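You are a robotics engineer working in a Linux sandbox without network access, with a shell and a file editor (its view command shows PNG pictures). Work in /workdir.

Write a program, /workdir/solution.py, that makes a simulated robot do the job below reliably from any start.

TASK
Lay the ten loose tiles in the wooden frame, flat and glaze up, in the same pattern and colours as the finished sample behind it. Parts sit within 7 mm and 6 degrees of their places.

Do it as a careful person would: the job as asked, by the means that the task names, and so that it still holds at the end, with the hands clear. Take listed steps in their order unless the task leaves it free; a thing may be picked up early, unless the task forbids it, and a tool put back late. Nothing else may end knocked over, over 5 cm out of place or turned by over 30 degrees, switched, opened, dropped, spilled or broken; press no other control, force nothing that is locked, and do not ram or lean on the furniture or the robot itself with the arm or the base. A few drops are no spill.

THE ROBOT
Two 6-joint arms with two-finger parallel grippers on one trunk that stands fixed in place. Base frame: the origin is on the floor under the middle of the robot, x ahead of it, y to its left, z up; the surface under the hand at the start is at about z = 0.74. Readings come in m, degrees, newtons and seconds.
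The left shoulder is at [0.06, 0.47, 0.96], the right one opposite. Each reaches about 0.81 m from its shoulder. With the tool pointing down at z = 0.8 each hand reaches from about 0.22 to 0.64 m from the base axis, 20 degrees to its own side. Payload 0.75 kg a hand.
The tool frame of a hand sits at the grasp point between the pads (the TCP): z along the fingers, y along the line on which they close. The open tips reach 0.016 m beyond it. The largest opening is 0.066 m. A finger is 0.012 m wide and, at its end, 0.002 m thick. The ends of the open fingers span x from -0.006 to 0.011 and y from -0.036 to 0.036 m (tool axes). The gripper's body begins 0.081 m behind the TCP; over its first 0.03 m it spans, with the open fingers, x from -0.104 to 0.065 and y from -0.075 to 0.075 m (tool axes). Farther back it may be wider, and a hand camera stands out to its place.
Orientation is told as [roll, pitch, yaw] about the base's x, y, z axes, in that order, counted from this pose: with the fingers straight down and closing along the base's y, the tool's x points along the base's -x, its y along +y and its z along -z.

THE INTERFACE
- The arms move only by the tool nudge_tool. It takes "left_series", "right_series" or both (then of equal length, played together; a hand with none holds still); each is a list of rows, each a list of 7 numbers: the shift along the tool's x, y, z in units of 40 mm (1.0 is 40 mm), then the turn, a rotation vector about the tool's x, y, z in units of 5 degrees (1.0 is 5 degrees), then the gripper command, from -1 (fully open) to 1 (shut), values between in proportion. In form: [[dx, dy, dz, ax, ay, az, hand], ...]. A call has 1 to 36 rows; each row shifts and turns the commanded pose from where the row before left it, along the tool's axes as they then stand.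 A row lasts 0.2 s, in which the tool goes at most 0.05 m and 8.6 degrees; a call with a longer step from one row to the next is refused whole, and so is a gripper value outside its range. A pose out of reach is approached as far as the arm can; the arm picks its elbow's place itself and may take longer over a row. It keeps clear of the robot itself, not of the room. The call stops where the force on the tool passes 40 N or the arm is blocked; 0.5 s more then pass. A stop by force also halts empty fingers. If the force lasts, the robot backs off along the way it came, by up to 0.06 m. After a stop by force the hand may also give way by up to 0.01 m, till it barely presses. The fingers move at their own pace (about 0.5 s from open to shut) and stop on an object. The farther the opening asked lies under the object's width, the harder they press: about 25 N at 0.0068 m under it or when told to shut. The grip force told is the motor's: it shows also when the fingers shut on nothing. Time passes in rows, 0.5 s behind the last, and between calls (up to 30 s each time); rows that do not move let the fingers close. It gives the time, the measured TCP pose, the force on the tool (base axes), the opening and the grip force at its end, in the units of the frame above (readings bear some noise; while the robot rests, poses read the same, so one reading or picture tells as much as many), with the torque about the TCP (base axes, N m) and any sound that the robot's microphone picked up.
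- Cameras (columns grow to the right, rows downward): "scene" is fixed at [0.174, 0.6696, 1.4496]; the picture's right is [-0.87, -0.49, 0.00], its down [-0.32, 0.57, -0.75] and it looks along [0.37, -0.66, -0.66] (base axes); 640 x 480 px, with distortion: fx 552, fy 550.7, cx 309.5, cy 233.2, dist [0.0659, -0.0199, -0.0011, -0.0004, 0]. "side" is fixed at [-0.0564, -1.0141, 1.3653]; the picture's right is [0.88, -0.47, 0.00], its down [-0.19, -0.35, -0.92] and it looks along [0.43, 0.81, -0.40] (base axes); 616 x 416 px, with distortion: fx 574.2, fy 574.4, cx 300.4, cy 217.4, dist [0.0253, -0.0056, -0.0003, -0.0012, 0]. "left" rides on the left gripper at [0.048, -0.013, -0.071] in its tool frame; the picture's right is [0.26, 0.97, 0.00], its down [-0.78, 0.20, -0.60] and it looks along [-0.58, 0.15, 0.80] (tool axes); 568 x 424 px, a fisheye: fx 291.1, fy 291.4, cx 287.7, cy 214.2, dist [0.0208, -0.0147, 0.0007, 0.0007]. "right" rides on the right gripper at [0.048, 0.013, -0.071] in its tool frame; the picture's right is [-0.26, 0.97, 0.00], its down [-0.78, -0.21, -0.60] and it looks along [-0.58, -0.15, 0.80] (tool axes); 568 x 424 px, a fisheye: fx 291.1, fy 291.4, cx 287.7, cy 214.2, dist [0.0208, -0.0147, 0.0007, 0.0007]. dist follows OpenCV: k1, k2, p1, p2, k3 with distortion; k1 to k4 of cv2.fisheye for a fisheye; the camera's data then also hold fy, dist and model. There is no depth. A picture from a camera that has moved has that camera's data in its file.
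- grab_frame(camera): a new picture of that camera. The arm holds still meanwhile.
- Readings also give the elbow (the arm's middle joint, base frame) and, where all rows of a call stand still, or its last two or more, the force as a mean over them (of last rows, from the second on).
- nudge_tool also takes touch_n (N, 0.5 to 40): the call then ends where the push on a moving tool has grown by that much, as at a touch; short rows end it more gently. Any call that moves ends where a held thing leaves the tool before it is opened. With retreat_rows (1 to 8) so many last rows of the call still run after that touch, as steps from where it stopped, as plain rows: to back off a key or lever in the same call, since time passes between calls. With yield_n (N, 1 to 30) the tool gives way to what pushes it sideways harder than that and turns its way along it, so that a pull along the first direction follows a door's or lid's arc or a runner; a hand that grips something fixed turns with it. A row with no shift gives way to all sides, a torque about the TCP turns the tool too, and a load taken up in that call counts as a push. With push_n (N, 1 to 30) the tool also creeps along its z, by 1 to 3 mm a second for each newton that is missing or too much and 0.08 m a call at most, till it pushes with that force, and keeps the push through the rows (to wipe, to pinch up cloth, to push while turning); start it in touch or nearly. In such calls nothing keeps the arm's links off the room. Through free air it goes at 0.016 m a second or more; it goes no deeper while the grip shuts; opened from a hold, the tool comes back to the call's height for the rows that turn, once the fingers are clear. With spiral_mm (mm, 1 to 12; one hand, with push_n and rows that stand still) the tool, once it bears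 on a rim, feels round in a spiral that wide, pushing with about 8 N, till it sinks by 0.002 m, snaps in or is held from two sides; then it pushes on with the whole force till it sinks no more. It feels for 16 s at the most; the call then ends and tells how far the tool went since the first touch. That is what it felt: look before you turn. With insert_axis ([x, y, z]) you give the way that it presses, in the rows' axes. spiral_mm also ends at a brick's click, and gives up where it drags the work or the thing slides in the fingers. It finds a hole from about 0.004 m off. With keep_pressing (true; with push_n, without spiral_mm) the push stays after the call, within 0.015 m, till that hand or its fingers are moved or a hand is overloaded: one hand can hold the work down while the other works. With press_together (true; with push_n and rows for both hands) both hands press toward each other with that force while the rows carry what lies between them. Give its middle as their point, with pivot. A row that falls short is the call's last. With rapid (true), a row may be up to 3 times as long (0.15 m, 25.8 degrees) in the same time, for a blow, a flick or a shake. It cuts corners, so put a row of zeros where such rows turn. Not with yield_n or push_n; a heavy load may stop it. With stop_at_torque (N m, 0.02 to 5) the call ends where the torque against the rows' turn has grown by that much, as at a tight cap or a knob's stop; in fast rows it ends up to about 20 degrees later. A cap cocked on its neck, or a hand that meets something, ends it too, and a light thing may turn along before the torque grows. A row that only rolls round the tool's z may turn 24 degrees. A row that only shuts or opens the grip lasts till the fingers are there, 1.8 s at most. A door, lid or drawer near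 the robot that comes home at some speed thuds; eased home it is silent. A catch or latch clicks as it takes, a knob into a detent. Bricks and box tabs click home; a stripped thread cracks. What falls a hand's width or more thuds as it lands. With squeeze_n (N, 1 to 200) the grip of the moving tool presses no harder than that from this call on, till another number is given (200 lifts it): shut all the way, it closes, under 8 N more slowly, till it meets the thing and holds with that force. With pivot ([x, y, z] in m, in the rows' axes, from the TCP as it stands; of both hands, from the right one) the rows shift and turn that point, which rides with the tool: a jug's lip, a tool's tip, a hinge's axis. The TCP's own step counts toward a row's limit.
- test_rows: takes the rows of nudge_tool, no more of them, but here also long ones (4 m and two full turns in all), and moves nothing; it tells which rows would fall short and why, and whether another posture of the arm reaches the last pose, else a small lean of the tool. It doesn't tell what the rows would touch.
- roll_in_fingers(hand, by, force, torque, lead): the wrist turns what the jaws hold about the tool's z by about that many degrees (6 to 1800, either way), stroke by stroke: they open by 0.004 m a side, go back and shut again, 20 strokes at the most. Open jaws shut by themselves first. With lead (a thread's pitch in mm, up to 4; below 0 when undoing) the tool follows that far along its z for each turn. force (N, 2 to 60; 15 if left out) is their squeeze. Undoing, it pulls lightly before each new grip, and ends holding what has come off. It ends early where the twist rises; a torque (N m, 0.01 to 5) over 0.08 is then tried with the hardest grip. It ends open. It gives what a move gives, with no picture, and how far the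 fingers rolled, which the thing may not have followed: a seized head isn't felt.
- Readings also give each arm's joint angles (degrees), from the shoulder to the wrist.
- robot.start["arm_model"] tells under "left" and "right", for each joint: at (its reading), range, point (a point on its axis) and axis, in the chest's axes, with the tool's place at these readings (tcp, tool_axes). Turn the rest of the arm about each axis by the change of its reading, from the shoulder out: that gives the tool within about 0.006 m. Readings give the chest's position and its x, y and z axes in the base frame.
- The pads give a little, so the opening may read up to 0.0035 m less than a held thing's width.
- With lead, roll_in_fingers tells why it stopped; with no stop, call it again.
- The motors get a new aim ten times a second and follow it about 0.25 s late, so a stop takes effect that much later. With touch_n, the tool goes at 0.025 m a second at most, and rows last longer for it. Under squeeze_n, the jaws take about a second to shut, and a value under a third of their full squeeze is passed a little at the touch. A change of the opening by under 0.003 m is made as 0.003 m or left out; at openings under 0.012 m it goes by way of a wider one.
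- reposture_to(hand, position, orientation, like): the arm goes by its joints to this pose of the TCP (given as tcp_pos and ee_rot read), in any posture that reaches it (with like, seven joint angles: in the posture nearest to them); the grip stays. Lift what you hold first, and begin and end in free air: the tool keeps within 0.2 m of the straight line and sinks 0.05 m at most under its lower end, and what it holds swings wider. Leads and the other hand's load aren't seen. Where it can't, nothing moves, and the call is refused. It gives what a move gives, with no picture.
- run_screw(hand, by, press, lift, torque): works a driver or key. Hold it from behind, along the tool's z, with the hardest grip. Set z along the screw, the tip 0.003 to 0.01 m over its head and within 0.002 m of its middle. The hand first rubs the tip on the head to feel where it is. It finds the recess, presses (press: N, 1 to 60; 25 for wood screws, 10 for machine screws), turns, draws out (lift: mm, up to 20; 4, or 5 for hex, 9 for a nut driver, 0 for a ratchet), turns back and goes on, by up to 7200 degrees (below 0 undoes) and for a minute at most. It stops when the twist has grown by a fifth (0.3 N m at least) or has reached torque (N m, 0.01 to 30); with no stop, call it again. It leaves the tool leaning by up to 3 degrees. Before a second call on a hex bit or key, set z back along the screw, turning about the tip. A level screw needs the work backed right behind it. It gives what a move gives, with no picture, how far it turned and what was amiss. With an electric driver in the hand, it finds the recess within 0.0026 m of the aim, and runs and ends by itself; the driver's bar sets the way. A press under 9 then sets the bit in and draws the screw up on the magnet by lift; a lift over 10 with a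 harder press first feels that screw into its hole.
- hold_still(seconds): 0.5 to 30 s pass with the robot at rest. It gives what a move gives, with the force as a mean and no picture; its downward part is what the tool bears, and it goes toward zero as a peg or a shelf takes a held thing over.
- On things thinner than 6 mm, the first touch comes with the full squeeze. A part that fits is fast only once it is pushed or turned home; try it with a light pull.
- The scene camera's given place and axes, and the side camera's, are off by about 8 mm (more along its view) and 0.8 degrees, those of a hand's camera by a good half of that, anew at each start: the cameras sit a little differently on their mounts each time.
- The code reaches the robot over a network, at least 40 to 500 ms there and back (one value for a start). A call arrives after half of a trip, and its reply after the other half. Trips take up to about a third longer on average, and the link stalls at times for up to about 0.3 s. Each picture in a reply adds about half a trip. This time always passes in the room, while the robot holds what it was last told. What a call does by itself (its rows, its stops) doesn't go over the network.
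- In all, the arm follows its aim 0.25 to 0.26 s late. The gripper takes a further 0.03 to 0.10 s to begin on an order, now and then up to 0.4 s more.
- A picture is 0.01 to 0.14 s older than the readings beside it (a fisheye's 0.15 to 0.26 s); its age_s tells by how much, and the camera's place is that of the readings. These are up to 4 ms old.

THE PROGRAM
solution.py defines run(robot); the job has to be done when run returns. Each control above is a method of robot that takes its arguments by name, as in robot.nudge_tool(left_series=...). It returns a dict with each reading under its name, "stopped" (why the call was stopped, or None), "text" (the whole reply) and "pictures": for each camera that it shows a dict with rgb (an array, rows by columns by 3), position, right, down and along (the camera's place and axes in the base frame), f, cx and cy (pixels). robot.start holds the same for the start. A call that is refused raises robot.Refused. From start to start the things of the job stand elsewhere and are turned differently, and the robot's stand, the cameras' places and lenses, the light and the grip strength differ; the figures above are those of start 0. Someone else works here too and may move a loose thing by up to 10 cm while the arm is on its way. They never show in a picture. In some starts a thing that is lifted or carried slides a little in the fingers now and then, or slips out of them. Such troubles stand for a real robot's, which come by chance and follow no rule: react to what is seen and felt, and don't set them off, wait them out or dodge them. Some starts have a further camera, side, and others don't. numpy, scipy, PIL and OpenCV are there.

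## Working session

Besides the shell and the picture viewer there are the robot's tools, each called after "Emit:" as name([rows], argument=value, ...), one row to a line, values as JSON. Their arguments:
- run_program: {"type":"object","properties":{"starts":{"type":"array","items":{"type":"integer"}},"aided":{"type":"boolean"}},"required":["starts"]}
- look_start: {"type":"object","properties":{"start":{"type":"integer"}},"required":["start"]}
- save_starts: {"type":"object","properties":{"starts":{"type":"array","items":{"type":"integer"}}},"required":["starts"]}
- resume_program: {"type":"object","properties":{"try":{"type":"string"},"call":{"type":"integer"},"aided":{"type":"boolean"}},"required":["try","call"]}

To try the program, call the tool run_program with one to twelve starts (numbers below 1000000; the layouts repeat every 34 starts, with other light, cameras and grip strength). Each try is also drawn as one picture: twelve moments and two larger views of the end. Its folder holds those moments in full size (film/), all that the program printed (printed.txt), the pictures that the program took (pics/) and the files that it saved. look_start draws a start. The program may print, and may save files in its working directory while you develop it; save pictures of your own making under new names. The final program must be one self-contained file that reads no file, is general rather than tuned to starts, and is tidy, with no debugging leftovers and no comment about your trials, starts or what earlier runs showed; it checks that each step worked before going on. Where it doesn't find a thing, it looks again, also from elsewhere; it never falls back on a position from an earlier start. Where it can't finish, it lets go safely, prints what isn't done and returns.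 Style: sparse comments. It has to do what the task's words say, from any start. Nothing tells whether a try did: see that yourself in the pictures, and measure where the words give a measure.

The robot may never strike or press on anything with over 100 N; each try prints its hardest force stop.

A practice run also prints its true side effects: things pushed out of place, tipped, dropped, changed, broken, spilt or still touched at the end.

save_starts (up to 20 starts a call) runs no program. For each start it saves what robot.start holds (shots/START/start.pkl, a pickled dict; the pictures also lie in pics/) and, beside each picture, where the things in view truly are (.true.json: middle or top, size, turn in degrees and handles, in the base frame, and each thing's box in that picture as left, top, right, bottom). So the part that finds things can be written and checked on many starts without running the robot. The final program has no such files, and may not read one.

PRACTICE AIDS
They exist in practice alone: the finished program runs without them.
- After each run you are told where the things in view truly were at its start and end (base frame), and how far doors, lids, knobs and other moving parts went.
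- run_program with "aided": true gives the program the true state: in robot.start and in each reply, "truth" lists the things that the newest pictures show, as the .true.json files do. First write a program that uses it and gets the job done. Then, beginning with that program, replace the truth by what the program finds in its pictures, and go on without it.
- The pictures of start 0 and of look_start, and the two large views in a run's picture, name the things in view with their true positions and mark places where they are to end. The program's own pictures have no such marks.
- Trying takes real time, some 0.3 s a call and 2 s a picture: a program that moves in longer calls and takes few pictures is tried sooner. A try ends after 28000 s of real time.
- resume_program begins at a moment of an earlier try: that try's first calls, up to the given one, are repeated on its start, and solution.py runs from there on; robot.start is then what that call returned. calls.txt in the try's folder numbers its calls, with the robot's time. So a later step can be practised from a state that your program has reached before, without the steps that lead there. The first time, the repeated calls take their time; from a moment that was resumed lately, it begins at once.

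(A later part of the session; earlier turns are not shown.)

```bash
cd /workdir/dev && ls -la && cat b.sh && for f in p?_*.py; do cmp -s $f old/v32/$f && echo "same $f" || echo "DIFF $f"; done; wc -l p?_*.py
```

```text
total 12460
drwxr-xr-x  6 agent agent    4096 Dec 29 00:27 .
drwxr-xr-x  9 agent agent    4096 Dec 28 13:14 ..
drwxr-xr-x  2 agent agent    4096 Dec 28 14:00 __pycache__
-rwxr-xr-x  1 agent agent     161 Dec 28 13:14 b.sh
-rwxr-xr-x  1 agent agent     174 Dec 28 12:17 build.sh
-rw-r--r--  1 agent agent    1843 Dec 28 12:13 cal1.py
-rw-r--r--  1 agent agent    2151 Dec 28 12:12 cal2.py
-rw-r--r--  1 agent agent     635 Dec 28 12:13 cal3.py
-rw-r--r--  1 agent agent    1704 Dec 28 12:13 cal4.py
-rw-r--r--  1 agent agent     780 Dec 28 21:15 chk.py
-rw-r--r--  1 agent agent     837 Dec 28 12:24 chk1.py
-rw-r--r--  1 agent agent     983 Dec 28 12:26 chk2.py
-rw-r--r--  1 agent agent     882 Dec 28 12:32 chk3.py
-rw-r--r--  1 agent agent    1547 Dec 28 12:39 col.py
-rw-r--r--  1 agent agent    1552 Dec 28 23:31 cov.py
-rw-r--r--  1 agent agent     878 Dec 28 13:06 d1.py
-rw-r--r--  1 agent agent     786 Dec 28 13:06 d2.py
-rw-r--r--  1 agent agent     305 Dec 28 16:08 d3.py
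-rw-r--r--  1 agent agent     524 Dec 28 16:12 d4.py
-rw-r--r--  1 agent agent     879 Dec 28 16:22 d5.py
-rw-r--r--  1 agent agent    2362 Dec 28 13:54 dbg.py
-rw-r--r--  1 agent agent  270096 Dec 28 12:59 disc.pkl
-rw-r--r--  1 agent agent     826 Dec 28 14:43 drift.py
-rw-r--r--  1 agent agent    1446 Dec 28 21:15 e029.txt
-rw-r--r--  1 agent agent    1444 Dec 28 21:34 e030.txt
-rw-r--r--  1 agent agent    1214 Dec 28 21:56 e031.txt
-rw-r--r--  1 agent agent    1496 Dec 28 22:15 e032.txt
-rw-r--r--  1 agent agent    5516 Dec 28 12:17 e1.py
-rw-r--r--  1 agent agent    7089 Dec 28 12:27 e2.py
-rw-r--r--  1 agent agent    6646 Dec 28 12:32 e3.py
-rw-r--r--  1 agent agent     879 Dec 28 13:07 e4.py
-rw-r--r--  1 agent agent     579 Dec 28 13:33 e5.py
-rw-r--r--  1 agent agent    1249 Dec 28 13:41 e6.py
-rw-r--r--  1 agent agent    1694 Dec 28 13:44 e7.py
-rw-r--r--  1 agent agent     111 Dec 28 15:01 ed.py
-rw-r--r--  1 agent agent     503 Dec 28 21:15 ends.py
-rw-r--r--  1 agent agent    1979 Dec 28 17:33 ev.py
-rw-r--r--  1 agent agent   96780 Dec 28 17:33 fallback_021.py
-rw-r--r--  1 agent agent  100687 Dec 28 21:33 fallback_029.py
-rw-r--r--  1 agent agent     519 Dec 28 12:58 fing.py
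-rw-r--r--  1 agent agent    2643 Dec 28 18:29 fitm.py
-rw-r--r--  1 agent agent    4347 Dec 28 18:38 fitv.py
-rw-r--r--  1 agent agent    1435 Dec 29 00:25 fm.py
-rw-r--r--  1 agent agent 2112014 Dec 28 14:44 fr.pkl
-rw-r--r--  1 agent agent    1720 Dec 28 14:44 fr1.py
-rw-r--r--  1 agent agent    1066 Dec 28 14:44 fr2.py
-rw-r--r--  1 agent agent     828 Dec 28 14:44 fr3.py
-rw-r--r--  1 agent agent    5722 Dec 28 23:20 h1.py
-rw-r--r--  1 agent agent    2316 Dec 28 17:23 ins.py
-rw-r--r--  1 agent agent     928 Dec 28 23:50 insp.py
-rw-r--r--  1 agent agent    2208 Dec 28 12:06 kin.py
-rw-r--r--  1 agent agent    1899 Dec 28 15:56 lagT.py
-rw-r--r--  1 agent agent    1988 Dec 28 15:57 lagT2.py
-rw-r--r--  1 agent agent    1233 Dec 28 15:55 lagq.py
-rw-r--r--  1 agent agent    2111 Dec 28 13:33 lib.py
-rw-r--r--  1 agent agent  129882 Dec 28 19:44 lk_new.pkl
-rw-r--r--  1 agent agent  129888 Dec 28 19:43 lk_old.pkl
-rw-r--r--  1 agent agent    1860 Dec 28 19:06 mkpose.py
-rw-r--r--  1 agent agent     730 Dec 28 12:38 mkviews.py
-rw-r--r--  1 agent agent     432 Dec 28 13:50 mont.py
-rw-r--r--  1 agent agent       0 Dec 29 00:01 o.py
-rw-r--r--  1 agent agent    1783 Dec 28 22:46 o_drag.py
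-rw-r--r--  1 agent agent    2159 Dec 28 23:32 o_leave.py
-rw-r--r--  1 agent agent     827 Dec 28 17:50 o_lim.py
-rw-r--r--  1 agent agent     717 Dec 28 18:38 o_move.py
-rw-r--r--  1 agent agent    1328 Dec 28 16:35 o_prop.py
-rw-r--r--  1 agent agent     339 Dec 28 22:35 o_res.py
drwxr-xr-x 10 agent agent    4096 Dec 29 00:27 old
-rw-r--r--  1 agent agent    6898 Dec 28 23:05 p1_base.py
-rw-r--r--  1 agent agent   13356 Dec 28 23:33 p2_vision.py
-rw-r--r--  1 agent agent   15718 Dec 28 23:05 p3_arm.py
-rw-r--r--  1 agent agent   10635 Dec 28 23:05 p4_find.py
-rw-r--r--  1 agent agent   12947 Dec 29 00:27 p5_world.py
-rw-r--r--  1 agent agent   21134 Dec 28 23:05 p6_plan.py
-rw-r--r--  1 agent agent   21289 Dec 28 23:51 p7_job.py
-rw-r--r--  1 agent agent     983 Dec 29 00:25 pev.py
-rw-r--r--  1 agent agent   27120 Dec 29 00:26 pev_base.npy
-rw-r--r--  1 agent agent   27120 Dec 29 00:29 pev_t.npy
-rw-r--r--  1 agent agent  873977 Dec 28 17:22 pf.pkl
-rw-r--r--  1 agent agent    3114 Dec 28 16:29 pf.py
-rw-r--r--  1 agent agent    1365 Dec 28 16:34 pf2.py
-rw-r--r--  1 agent agent    1248 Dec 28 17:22 pf3.py
-rw-r--r--  1 agent agent  116511 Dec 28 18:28 pose_022_start59.pkl
-rw-r--r--  1 agent agent   49776 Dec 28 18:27 pose_024_start39.pkl
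-rw-r--r--  1 agent agent   37740 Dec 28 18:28 pose_024_start47.pkl
-rw-r--r--  1 agent agent  137400 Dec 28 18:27 pose_024_start59.pkl
-rw-r--r--  1 agent agent   59423 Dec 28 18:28 pose_024_start61.pkl
-rw-r--r--  1 agent agent   85147 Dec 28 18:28 pose_024_start76.pkl
-rw-r--r--  1 agent agent   73897 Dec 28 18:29 pose_024_start82.pkl
-rw-r--r--  1 agent agent   78758 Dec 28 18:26 pose_024_start93.pkl
-rw-r--r--  1 agent agent   96462 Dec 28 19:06 pose_025_start127.pkl
-rw-r--r--  1 agent agent   94017 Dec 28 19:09 pose_025_start161.pkl
-rw-r--r--  1 agent agent   82789 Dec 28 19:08 pose_025_start59.pkl
-rw-r--r--  1 agent agent   81171 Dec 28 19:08 pose_025_start93.pkl
-rw-r--r--  1 agent agent  521631 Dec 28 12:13 poses.pkl
-rw-r--r--  1 agent agent  133675 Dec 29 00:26 pset.pkl
-rw-r--r--  1 agent agent    2364 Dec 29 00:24 pset.py
-rw-r--r--  1 agent agent     838 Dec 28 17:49 q2.py
-rw-r--r--  1 agent agent    1860 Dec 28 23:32 r37.py
-rw-r--r--  1 agent agent     972 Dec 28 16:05 reach.py
-rw-r--r--  1 agent agent    3000 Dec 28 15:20 rp.py
-rw-r--r--  1 agent agent  426442 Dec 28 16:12 rp_a0.pkl
-rw-r--r--  1 agent agent  426439 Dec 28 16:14 rp_a1.pkl
-rw-r--r--  1 agent agent  431741 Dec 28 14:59 rp_base.pkl
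-rw-r--r--  1 agent agent  431721 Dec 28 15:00 rp_m1.pkl
-rw-r--r--  1 agent agent  218360 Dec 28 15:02 rp_m2.pkl
-rw-r--r--  1 agent agent  218360 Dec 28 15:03 rp_m3_0.05.pkl
-rw-r--r--  1 agent agent  218360 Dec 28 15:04 rp_m3_0.1.pkl
-rw-r--r--  1 agent agent  218360 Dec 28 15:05 rp_m3_0.2.pkl
-rw-r--r--  1 agent agent  567900 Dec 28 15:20 rp_m4.pkl
-rw-r--r--  1 agent agent  288613 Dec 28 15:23 rp_m5.pkl
-rw-r--r--  1 agent agent  218350 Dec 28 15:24 rp_m5p.pkl
-rw-r--r--  1 agent agent  218360 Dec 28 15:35 rp_m6.pkl
-rw-r--r--  1 agent agent  218360 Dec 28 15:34 rp_m6p.pkl
-rw-r--r--  1 agent agent  431721 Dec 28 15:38 rp_m7.pkl
-rw-r--r--  1 agent agent  557108 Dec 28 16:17 rp_s0.pkl
-rw-r--r--  1 agent agent  557006 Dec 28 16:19 rp_s1.pkl
-rw-r--r--  1 agent agent  557006 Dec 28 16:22 rp_s2.pkl
-rw-r--r--  1 agent agent  431721 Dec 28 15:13 rp_x.pkl
-rw-r--r--  1 agent agent     381 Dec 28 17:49 rr.py
-rwxr-xr-x  1 agent agent     337 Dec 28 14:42 seg.sh
-rw-r--r--  1 agent agent   37365 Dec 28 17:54 shift.pkl
-rw-r--r--  1 agent agent     853 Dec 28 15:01 show.py
-rw-r--r--  1 agent agent     446 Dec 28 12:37 smp.py
-rw-r--r--  1 agent agent     857 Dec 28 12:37 smp2.py
-rw-r--r--  1 agent agent     788 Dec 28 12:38 smp3.py
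-rw-r--r--  1 agent agent     290 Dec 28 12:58 sp.py
-rw-r--r--  1 agent agent    3433 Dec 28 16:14 sq.py
-rw-r--r--  1 agent agent    1912 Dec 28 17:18 sv.py
-rw-r--r--  1 agent agent    1797 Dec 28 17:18 sv2.py
-rw-r--r--  1 agent agent     388 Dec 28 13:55 t_dbg.py
-rw-r--r--  1 agent agent    1455 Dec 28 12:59 t_disc.py
-rw-r--r--  1 agent agent     839 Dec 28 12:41 t_find.py
-rw-r--r--  1 agent agent    1163 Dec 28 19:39 t_look.py
-rw-r--r--  1 agent agent     689 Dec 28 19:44 t_lookc.py
-rw-r--r--  1 agent agent    3322 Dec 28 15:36 t_plan.py
-rw-r--r--  1 agent agent     660 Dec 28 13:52 t_rep.py
-rw-r--r--  1 agent agent    1034 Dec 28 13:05 t_smp.py
-rw-r--r--  1 agent agent     432 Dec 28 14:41 t_tip.py
-rw-r--r--  1 agent agent     450 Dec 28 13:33 t_tr.py
-rw-r--r--  1 agent agent    2585 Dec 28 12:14 tips.py
-rw-r--r--  1 agent agent     955 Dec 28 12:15 tips2.py
-rw-r--r--  1 agent agent    2165 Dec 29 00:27 tmp_e.py
-rw-r--r--  1 agent agent     606 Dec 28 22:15 tmp_v.py
drwxr-xr-x  2 agent agent    4096 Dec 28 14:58 v16
drwxr-xr-x  2 agent agent    4096 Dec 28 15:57 v17
-rw-r--r--  1 agent agent   30171 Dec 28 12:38 views.pkl
-rw-r--r--  1 agent agent    7749 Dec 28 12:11 vis0.py
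-rw-r--r--  1 agent agent     590 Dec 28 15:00 worst.py
-rw-r--r--  1 agent agent       0 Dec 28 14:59 x
#!/bin/bash
/workdir/dev/build.sh p1_base.py p2_vision.py p3_arm.py p4_find.py p5_world.py p6_plan.py p7_job.py "$@"; python3 -m py_compile /workdir/solution.py
same p1_base.py
same p2_vision.py
same p3_arm.py
same p4_find.py
DIFF p5_world.py
same p6_plan.py
same p7_job.py
   188 p1_base.py
   245 p2_vision.py
   283 p3_arm.py
   179 p4_find.py
   229 p5_world.py
   345 p6_plan.py
   462 p7_job.py
  1931 total
```

```bash
cd /workdir/dev && diff p5_world.py old/v32/p5_world.py; ls /workdir; ls /workdir/* -d
```

```text
37,45d36
<     def rests(self, tile):
<         E = lambda k, d: float(os.environ.get(k, d))
<         p, R = tile.p * LEVEL + UP * (self.level(tile.p) + THICK / 2), about_z(tile.yaw)
<         rests = [(p, R, 0, 0.72), (p + UP * 0.004, R, 1, E('EN', 0.65)) if tile.flat else (tile.p, tile.R, 1, E('EN', 0.65))]
<         for k in range(4):
<             rise = E('RISE', 0.01)
<             rests.append((p + UP * rise / 2, R @ turn(heading(k * np.pi / 2) * rise / 2 / tile.half[1 - k % 2]), E('PLAY', 0.4), 1))
<         return rests
< 
52,55c43,50
<         for p, R, play, enough in self.rests(tile):
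<             tile.p, tile.R, tile.flat = p, R, not play
<             root = np.diag([shift, shift, 0.004 * play, 8 * DEG * play, 8 * DEG * play, spin]) if play else flat_root(shift, spin)
<             edges = align(view, bodies, [tile], {tile: root}, ((reach, 150 if play else 50), (max(reach // 4, 4), 10), (3, 1)), also)
---
>         for flat in (True, False):
>             tile.p, tile.R, tile.flat = before
>             if flat or tile.flat:
>                 self.lay(tile)
>             if not flat and tile.flat:
>                 tile.p, tile.flat = tile.p + UP * 0.004, False
>             root = flat_root(shift, spin) if flat else np.diag([shift, shift, 0.004, 8 * DEG, 8 * DEG, spin])
>             edges = align(view, bodies, [tile], {tile: root}, ((reach, 50 if flat else 150), (max(reach // 4, 4), 10), (3, 1)), also)
59,60c54,55
<                     best = score, (tile.p, tile.R, tile.flat), (tile.fit, tile.shown)
<             if best[0] > enough and not also:
---
>                     best = score, (tile.p, tile.R, flat), (tile.fit, tile.shown)
>             if best[0] > 0.72 and not also:
__pycache__
dev
pics
runs
shots
solution.py
start0
view
/workdir/__pycache__
/workdir/dev
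/workdir/pics
/workdir/runs
/workdir/shots
/workdir/solution.py
/workdir/start0
/workdir/view
```

```bash
cd /workdir/dev && cat p1_base.py p2_vision.py
```

```text
import collections
import functools
import itertools

import cv2
import numpy as np
from scipy.optimize import linear_sum_assignment
from scipy.spatial.transform import Rotation

DEG = np.pi / 180
UP, LEVEL = np.array([0.0, 0.0, 1.0]), np.array([1.0, 1.0, 0.0])
CORNERS = np.array(list(itertools.product((-1, 1), repeat=3)))

# The kit, in metres.
TABLE_Z, BOARD_Z, FLOOR_Z, RAIL_Z = 0.740, 0.752, 0.764, 0.771
BOARD_HALF = np.array([0.16, 0.44, 0.006])
FRAME_OUT, FRAME_IN = 0.122, 0.1049
TILES, CELLS, PITCH, WIDTH, THICK = 10, 4, 0.052, 0.050, 0.010
COLOURS = ("white", "yellow", "green", "blue")
PAINT = {  # top face, side face
    "wood": [(190, 163, 122), (130, 105, 75)],
    "rail": [(135, 78, 45), (80, 45, 25)],
    "floor": [(145, 143, 138), (100, 98, 95)],
    "white": [(232, 232, 229), (182, 180, 176)],
    "yellow": [(215, 172, 55), (170, 128, 42)],
    "green": [(88, 135, 98), (52, 80, 57)],
    "blue": [(48, 80, 140), (33, 46, 82)],
}
GLAZES = np.array([[0.16, 0.68], [-0.22, 0.04], [-0.30, -0.48]])  # chroma of the colours after white
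WOOD = np.array([0.115, 0.22])
SAMPLE_SLOPE, SAMPLE_Z = 60 * DEG, 0.862
# A tile is laid within TIGHT, left alone within LOOSE, and has to be within LIMIT.
TIGHT, LOOSE, LIMIT = (0.0048, 3 * DEG), (0.006, 4.8 * DEG), (0.007, 6 * DEG)

# The hand, in its tool frame. TIP lies between the fingers' lowest corners when the tool leans.
TIP = np.array([0.0098, 0.0, 0.0157])
TOOL_DOWN = np.diag([-1.0, 1.0, -1.0])
OPEN, RELEASE = 0.066, 0.058
CARRY_Z = 0.803


class Upset(Exception):
    """A step did not go as planned; the job looks again and plans anew."""


class Stuck(Exception):
    """The job cannot be finished."""


def turn(v):
    return cv2.Rodrigues(np.asarray(v, float))[0]


def turn_of(R):
    return Rotation.from_matrix(R).as_rotvec()


def about_z(a):
    return Rotation.from_rotvec(np.multiply.outer(a, UP)).as_matrix() if np.ndim(a) else turn([0, 0, a])


def heading(a):
    return np.array([np.cos(a), np.sin(a), 0.0])


def bearing(v):
    return np.arctan2(v[1], v[0])


def wrap(a, period=2 * np.pi):
    return (a + period / 2) % period - period / 2


def leaning(azimuth, lean):
    """Tool axes with the fingers leaning out toward azimuth and closing on a level line."""
    return about_z(azimuth) @ turn([0, -lean, 0]) @ TOOL_DOWN


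def flat_root(shift, spin):
    """Root of the pose covariance of a thing that lies flat."""
    return np.eye(6)[:, [0, 1, 5]] * [shift, shift, spin]


def full_root(shift, spin):
    return np.diag([shift] * 3 + [spin] * 3)


@functools.cache
def hand_points(opening, pitch=0.0015):
    """Points on the fingers and on the gripper's body, in tool axes from TIP."""
    fingers = [(x, side * (opening / 2 + y), 0.016 - back)
               for back in np.r_[0:0.015:pitch, 0.015:0.06:4 * pitch] for side in (1, -1)
               for x in (-0.1 * back, 0.0105 + 0.29 * back) for y in (0, 0.0015 + 0.23 * back)]
    ends = [(x, side * (opening / 2 + 0.0015), 0.016) for x in np.arange(pitch / 2, 0.01, pitch / 2) for side in (1, -1)]
    body = [(x, y, -0.081) for x in (-0.104, 0.065) for y in np.linspace(-0.075, 0.075, 7)]
    return np.array(fingers + ends + body) - TIP


def gaps(points, boxes):
    """For each box (middle, axes, half sizes), how far each point stays beside or above it."""
    out = np.ones((len(boxes), *points.shape[:-1]))
    for i, (p, R, half) in enumerate(boxes):
        x, y, z = np.moveaxis((points - p) @ R, -1, 0)
        out[i] = np.maximum(np.maximum(np.abs(x) - half[0], np.abs(y) - half[1]), z - half[2])
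    return out


def clearance(points, boxes):
    """The least gap of each set of points to the boxes."""
    return gaps(points, boxes).min(axis=(0, -1), initial=1)


class Body:
    """A rigid thing made of boxes, each (middle, half sizes, paint) in the thing's own axes."""

    def __init__(self, p, yaw, parts):
        self.p, self.R, self.parts = np.array(p, float), about_z(yaw), parts
        self.carrier, self.fit, self.shown, self.missed = None, 0.0, 0, 0
        self.found = self.flat = True

    @property
    def yaw(self):
        return bearing(self.R[:, 0])

    @property
    def tilt(self):
        return np.arccos(min(self.R[2, 2], 1))

    def local(self, points):
        return (points - self.p) @ self.R

    def place(self, points):
        return self.p + points @ self.R.T

    def boxes(self):
        return [(self.place(middle), self.R, half) for middle, half, _ in self.parts]


class Tile(Body):
    def __init__(self, p, yaw, colour, cells):
        self.cells, self.hues, self.votes = cells, np.zeros(len(COLOURS)), 0.0
        self.half = np.array([WIDTH + (cells - 1) * PITCH, WIDTH, THICK]) / 2
        super().__init__(p, yaw, [(np.zeros(3), self.half, colour)])
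        self.period = cells * np.pi / 2
        self.corners = CORNERS * self.half
        ring = self.corners[[0, 2, 6, 4, 0]] * LEVEL
        self.rim = np.vstack([np.linspace(a, b, round(np.abs(a - b).max() / 0.005), False) for a, b in zip(ring, ring[1:])])

    @property
    def colour(self):
        return self.parts[0][2]

    def become(self, seen):
        self.p, self.R, self.flat, self.carrier, self.found, self.missed = seen.p, seen.R, seen.flat, seen.carrier, True, 0

    def paint(self, hues):
        """Glare only ever pales a glaze, so the strongest hue seen counts."""
        self.hues = np.maximum(self.hues, hues)
        self.parts = [(np.zeros(3), self.half, COLOURS[self.hues.argmax()])]


class Frame(Body):
    def __init__(self, p, yaw):
        backer, rail, band = (FLOOR_Z - BOARD_Z) / 2, (RAIL_Z - FLOOR_Z) / 2, (FRAME_OUT - FRAME_IN) / 2
        parts = [(-UP * backer, np.array([FRAME_OUT, FRAME_OUT, backer]), "floor")]
        for k in range(4):
            half = [FRAME_OUT, band, rail] if k % 2 else [band, FRAME_OUT, rail]
            parts.append((heading(k * np.pi / 2) * (FRAME_IN + band) + UP * rail, np.array(half), "rail"))
        super().__init__([*p[:2], FLOOR_Z], yaw, parts)


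class Slot:
    """A tile's place in the pattern, in the frame's axes."""

    def __init__(self, cells, colour, tile):
        self.spots = np.array([divmod(cell, CELLS) for cell in cells])
        self.cells, self.colour = len(cells), colour
        self.middle = np.r_[((CELLS - 1) / 2 - self.spots.mean(0)) * PITCH, THICK / 2]
        self.half = np.r_[WIDTH + np.ptp(self.spots, axis=0) * PITCH, THICK] / 2
        self.yaw = np.pi / 2 if self.half[1] > self.half[0] else 0.0
        self.tile, self.done, self.tries, self.widened = tile, False, 0, []

    def __str__(self):
        return "the %s tile at row %d, column %d" % (self.colour, *self.spots[0] + 1)

    def borders(self, other, way):
        """Whether the other slot lies right beside this one, that way."""
        return other is not self and any((spot == other.spots).all(1).any() for spot in self.spots - np.round(way[:2]))
TONE = np.array([[0.2, 0.2, 0.2], [0.8, -0.8, 0.0], [0.4, 0.4, -0.8]], np.float32).T


def tone(rgb):
    """Log brightness, red-green and yellow-blue: steps in these ignore gain and colour cast."""
    return np.log(np.asarray(rgb, np.float32) + 14) @ TONE


def sample(image, px, fill=0):
    px = px.astype(np.float32)
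    return cv2.remap(image, px[..., 0], px[..., 1], cv2.INTER_LINEAR, borderValue=fill)


class View:
    def __init__(self, pic):
        self.rgb = np.asarray(pic["rgb"], np.float32)
        self.size = np.array(self.rgb.shape[1::-1])
        self.f = np.array([pic["f"], pic.get("fy", pic["f"])], float)
        self.c = np.array([pic["cx"], pic["cy"]], float)
        self.k = np.r_[np.asarray(pic.get("dist", []), float), np.zeros(5)][:5]
        self.fisheye = pic.get("model") == "fisheye"
        self.p = np.array(pic["position"], float)
        self.R = Rotation.from_matrix(np.array([pic["right"], pic["down"], pic["along"]]).T).as_matrix()
        soft = cv2.GaussianBlur(self.rgb, (0, 0), 1)
        top = soft.max(2)
        level = np.percentile(top, 75)
        robot = ((top < 0.3 * level) & (top - soft.min(2) < 0.09 * level)).astype(np.uint8)
        robot = cv2.morphologyEx(robot, cv2.MORPH_OPEN, np.ones((7, 7), np.uint8))
        self.hidden = cv2.dilate(robot, np.ones((5, 5), np.uint8)).astype(np.float32)

    def mask_hand(self, line):
        """A hand's camera sees the hand only below this line of points; dark patches above it are shadows."""
        px = self.pixels(line)
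        rows, columns = np.ogrid[:self.size[1], :self.size[0]]
        above = rows < np.interp(columns, *px[px[:, 0].argsort()].T) - 6
        self.hidden[above & (np.hypot(columns - self.c[0], rows - self.c[1]) < self.f[0])] = 0
        self.hidden = cv2.morphologyEx(self.hidden, cv2.MORPH_CLOSE, np.ones((23, 23), np.uint8))

    def pixels(self, points):
        x, y, z = np.moveaxis((points - self.p) @ self.R, -1, 0)
        k = self.k
        if self.fisheye:
            r = np.hypot(x, y) + 1e-12
            a = np.arctan2(r, z)
            s = np.minimum(a * a, 2.2)
            g = a * (1 + s * (k[0] + s * (k[1] + s * (k[2] + s * k[3])))) / r
            return np.stack([x * g, y * g], -1) * self.f + self.c
        z = np.maximum(z, 1e-3)
        x, y = x / z, y / z
        s = np.minimum(x * x + y * y, 1.5)
        g = 1 + s * (k[0] + s * (k[1] + s * k[4]))
        return np.stack([x * g + 2 * k[2] * x * y + k[3] * (s + 2 * x * x),
                         y * g + 2 * k[3] * x * y + k[2] * (s + 2 * y * y)], -1) * self.f + self.c

    def rays(self, px):
        K = np.array([[self.f[0], 0, self.c[0]], [0, self.f[1], self.c[1]], [0, 0, 1]])
        px = np.asarray(px, float).reshape(-1, 1, 2)
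        flat = cv2.fisheye.undistortPoints(px, K, self.k[:4]) if self.fisheye else cv2.undistortPoints(px, K, self.k)
        d = np.c_[flat.reshape(-1, 2), np.ones(len(px))]
        return d / np.linalg.norm(d, axis=1)[:, None] @ self.R.T

    def shows(self, points):
        px = self.pixels(points)
        inside = (px > 3).all(1) & (px < self.size - 4).all(1)
        return inside & (sample(self.hidden, px[None], 1)[0] == 0)

    def judges(self, body):
        """Whether the view may revise a body's pose; a propped tile has to show most of its top for that."""
        return body.flat or self.shows(body.place(body.rim + UP * THICK / 2)).mean() > 0.6


def cast(origin, rays, bodies):
    """Distance, body index and paint of the face that each ray hits first, and whether it is glazed or may lie in a dark seam."""
    reach, who = np.full(len(rays), np.inf), np.full(len(rays), -1)
    paints, (glazed, sunk) = np.tile(np.array(PAINT["wood"][0], float), (len(rays), 1)), np.zeros((2, len(rays)), bool)
    for i, body in enumerate(bodies):
        d = body.R.T @ rays.T
        d[np.abs(d) < 1e-9] = 1e-9
        for middle, half, paint in body.parts:
            centre, spread = (middle - (origin - body.p) @ body.R)[:, None] / d, half[:, None] / np.abs(d)
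            near = centre - spread
            t = near.max(0)
            hit = (t < (centre + spread).min(0)) & (t > 0) & (t < reach)
            top = near[2, hit] == t[hit]
            reach[hit], who[hit], glazed[hit], sunk[hit] = t[hit], i, top & (paint in COLOURS), ~top | (paint == "floor")
            paints[hit] = np.where(top[:, None], *PAINT[paint])
    return reach, who, paints, glazed, sunk


def outline(body, view, pitch):
    """Points and directions along the edges of a body that face the camera, evenly spaced in the picture."""
    eye = (view.p - body.p) @ body.R
    middles, axes, lengths = [], [], []
    for middle, half, _ in body.parts:
        for axis, signs in itertools.product(range(3), CORNERS[:4, 1:]):
            out = np.insert(signs, axis, 0)
            if ((eye - middle - out * half) * out > 0).any():
                middles.append(middle + out * half)
                axes.append(axis)
                lengths.append(half[axis] - 0.002)
    if not middles:
        return np.zeros((0, 3)), np.zeros((0, 3))
    middles, ways = body.p + np.array(middles) @ body.R.T, body.R.T[axes]
    u = np.linspace(-1, 1, 17) * np.array(lengths)[:, None]
    px = view.pixels(middles[:, None] + u[..., None] * ways[:, None])
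    runs = np.cumsum(np.minimum(np.linalg.norm(np.diff(px, axis=1, prepend=px[:, :1]), axis=2), 100), axis=1)
    counts = (runs[:, -1] / pitch + 0.6).astype(int)
    u = np.concatenate([np.interp((np.arange(n) + 0.5) / max(n, 1) * run[-1], run, v) for n, run, v in zip(counts, runs, u)])
    ways = np.repeat(ways, counts, axis=0)
    return np.repeat(middles, counts, axis=0) + u[:, None] * ways, ways


class Edges:
    """Visible model edges of the chosen bodies, each point with its best matches across the edge."""

    def __init__(self, view, bodies, chosen, reach):
        self.count, self.bodies = 0, bodies
        parts = [outline(body, view, (7 if view.fisheye else 3.5) * (1.5 if reach > 30 else 1)) for body in chosen]
        owner = np.repeat([bodies.index(body) for body in chosen], [len(part[0]) for part in parts])
        if len(owner) < 4:
            return
        points, ways = np.concatenate(parts, axis=1)
        keep = view.shows(points)
        if keep.sum() < 4:
            return
        points, ways, owner = points[keep], ways[keep], owner[keep]
        px, distance = view.pixels(points), np.linalg.norm(points - view.p, axis=1)
        along = view.pixels(points + ways * 1e-4) - px
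        along /= np.linalg.norm(along, axis=1)[:, None] + 1e-12
        normal = along[:, ::-1] * [1, -1]
        rays = np.vstack([view.rays(px - normal * 1.2), view.rays(px + normal * 1.2), (points - view.p) / distance[:, None]])
        depth, who, paints, glazed, sunk = (a.reshape(3, len(px), -1) for a in cast(view.p, rays, bodies))
        own, held = who[..., 0] == owner, np.array([body.carrier is view for body in bodies])[owner]
        glared = np.where(glazed, 0.25 * paints + 0.75 * 235, paints)
        shaded = np.where(np.where(held, ~own, sunk[..., 0])[..., None], 0.2 * paints, paints)
        steps = np.array([tone(p[1]) - tone(p[0]) for p in (paints, glared, shaded)])
        keep = (depth[2, :, 0] > distance - 0.0015) & (np.linalg.norm(steps[0], axis=1) > 0.1)
        keep &= np.where(held, own[0] != own[1], own[0] | own[1])  # a held tile's faces are lit alike: only its outline counts
        if keep.sum() < 4:
            return
        self.points, self.ways, self.owner, self.px, self.normal = (a[keep] for a in (points, ways, owner, px, normal))
        self.count = len(self.points)
        self.match(view, along[keep], steps[:, keep], reach)
        self.slope = np.stack([((view.pixels(self.points + d * 1e-5) - self.px) * self.normal).sum(1) * 1e5
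                               for d in np.eye(3)], 1)

    def match(self, view, along, steps, reach):
        u = np.arange(-reach - 3, reach + 3.1, 0.5)
        line = self.px[:, None] + u[None, :, None] * self.normal[:, None]
        profile = sum(sample(view.rgb, line + a * along[:, None]) for a in (-1.5, 0, 1.5)) / 3
        tones = tone(profile)
        sharp = np.linalg.norm(profile[:, 7:-5] - profile[:, 5:-7] + profile[:, 8:-4] - profile[:, 4:-8], axis=2)
        seen = (tones[:, 8:-4] + tones[:, 10:-2] - tones[:, 4:-8] - tones[:, 2:-10]) / 2
        strength = np.linalg.norm(seen, axis=2) + 1e-6
        score = 0.4 * np.clip(strength / 0.1 - 0.2, 0, 1)
        for step, trust in zip(steps, (1, 0.7, 1)):
            size = np.linalg.norm(step, axis=1)[:, None] + 1e-6
            agree = (seen * step[:, None]).sum(2) / (strength * size)
            score = np.maximum(score, trust * np.clip((agree - 0.35) / 0.5, 0, 1)
                               * np.clip(strength / (0.5 * np.maximum(size, 0.2)) - 0.15, 0, 1))
        peak = np.zeros_like(sharp, bool)
        peak[:, 1:-1] = (sharp[:, 1:-1] >= sharp[:, :-2]) & (sharp[:, 1:-1] > sharp[:, 2:])
        score = score * peak * np.clip(sharp / 25, 0, 1) * (sample(view.hidden, line, 1)[:, 6:-6] == 0)
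        rows = np.arange(self.count)[:, None]
        best = np.argsort(-score, axis=1)[:, :4]
        i = np.clip(best, 1, sharp.shape[1] - 2)
        a, b, c = sharp[rows, i - 1], sharp[rows, i], sharp[rows, i + 1]
        self.offset = u[6:-6][i] + 0.5 * np.clip(0.5 * (a - c) / np.minimum(a - 2 * b + c, -1e-6), -1, 1)
        self.score = score[rows, best]

    def join(self, other):
        """Take in the points of another view."""
        for name in ("points", "ways", "owner", "slope", "offset", "score") if other.count else ():
            setattr(self, name, np.concatenate([getattr(edges, name) for edges in (self, other) if edges.count]))
        self.count += other.count

    def settle(self, J, centre, guesses, widths, weight=0.3):
        """Anneal from each guess toward the matches under a unit prior about centre; keep the best."""
        for width in widths:
            pull = self.nearness(guesses @ J.T, width)
            total = pull.sum(2)
            target = (pull * self.offset).sum(2) / (total + 1e-9)
            total = total / (total + 0.25) * weight / max(width * width / 2, 0.6)
            info = (J.T * total[:, None]) @ J + np.eye(len(centre))
            guesses = np.linalg.solve(info, ((total * target) @ J + centre)[..., None])[..., 0]
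        fits = self.nearness(guesses @ J.T, widths[-1]).max(2)
        best = (fits.sum(1) * weight - 0.25 * ((guesses - centre) ** 2).sum(1)).argmax()
        self.fit, self.info = fits[best], info[best]
        return guesses[best]

    def rate(self, body):
        """Note how many points a body shows and how well they fit, along whichever of its level axes does worse."""
        mine = self.owner == self.bodies.index(body)
        groups = [self.fit[mine & (np.abs(self.ways @ axis) > 0.9)] for axis in body.R.T[:2]]
        body.shown = min(map(len, groups))
        body.fit = min(group.mean() for group in groups) if body.shown else 0.0
        return self.fit[mine].mean() if mine.any() else 0.0

    def nearness(self, shifts, width):
        return self.score * np.exp(-0.5 * np.minimum(((self.offset - shifts[:, :, None]) / width) ** 2, 60))


def relocate(thing, p, R, bodies):
    """Give a thing this pose and take along the bodies that it carries."""
    Q = R @ thing.R.T
    for body in bodies:
        if body.carrier is thing:
            body.p, body.R = p + Q @ (body.p - thing.p), Q @ body.R
    thing.p, thing.R = p, R


def align(view, bodies, chosen, free, levels, also=()):
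    """Shift and turn the view and the bodies named in free onto the picture's edges.

    free maps each to a 6 x k root of its pose covariance; levels are (reach in px, guesses).
    A body moves with its carrier, and also holds further views. Returns the last edges, or None if none show.
    """
    rng = np.random.default_rng(0)
    ends = np.cumsum([0] + [root.shape[1] for root in free.values()])
    spans = {thing: slice(a, b) for thing, a, b in zip(free, ends, ends[1:])}
    moved, edges = np.zeros(ends[-1]), None
    for reach, tries in levels:
        found = Edges(view, bodies, chosen, reach)
        for other in also:
            found.join(Edges(other, bodies, chosen, reach))
        if not found.count:
            break
        edges, columns = found, []
        for thing, root in free.items():
            rides = np.array([thing in (body, body.carrier) for body in bodies])[edges.owner] - float(thing is view)
            columns.append(np.c_[edges.slope, np.cross(edges.points - thing.p, edges.slope)] @ root * rides[:, None])
        J = np.hstack(columns)
        guesses = rng.normal(size=(tries, len(moved)))
        guesses[0] = 0
        guesses *= min(1.3, 0.45 * reach / (np.sqrt(((guesses @ J.T) ** 2).mean()) + 1e-9))
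        step = edges.settle(J, -moved, guesses, np.geomspace(max(reach / 4, 1.3), max(reach / 25, 1.1), 9))
        moved += step
        for thing, root in free.items():
            twist = root @ step[spans[thing]]
            relocate(thing, thing.p + twist[:3], turn(twist[3:]) @ thing.R, bodies)
    if edges:
        spread = np.linalg.inv(edges.info)
        edges.moved = {thing: moved[span] for thing, span in spans.items()}
        edges.narrow = {thing: np.linalg.cholesky(spread[span, span]) for thing, span in spans.items()}
    return edges
```

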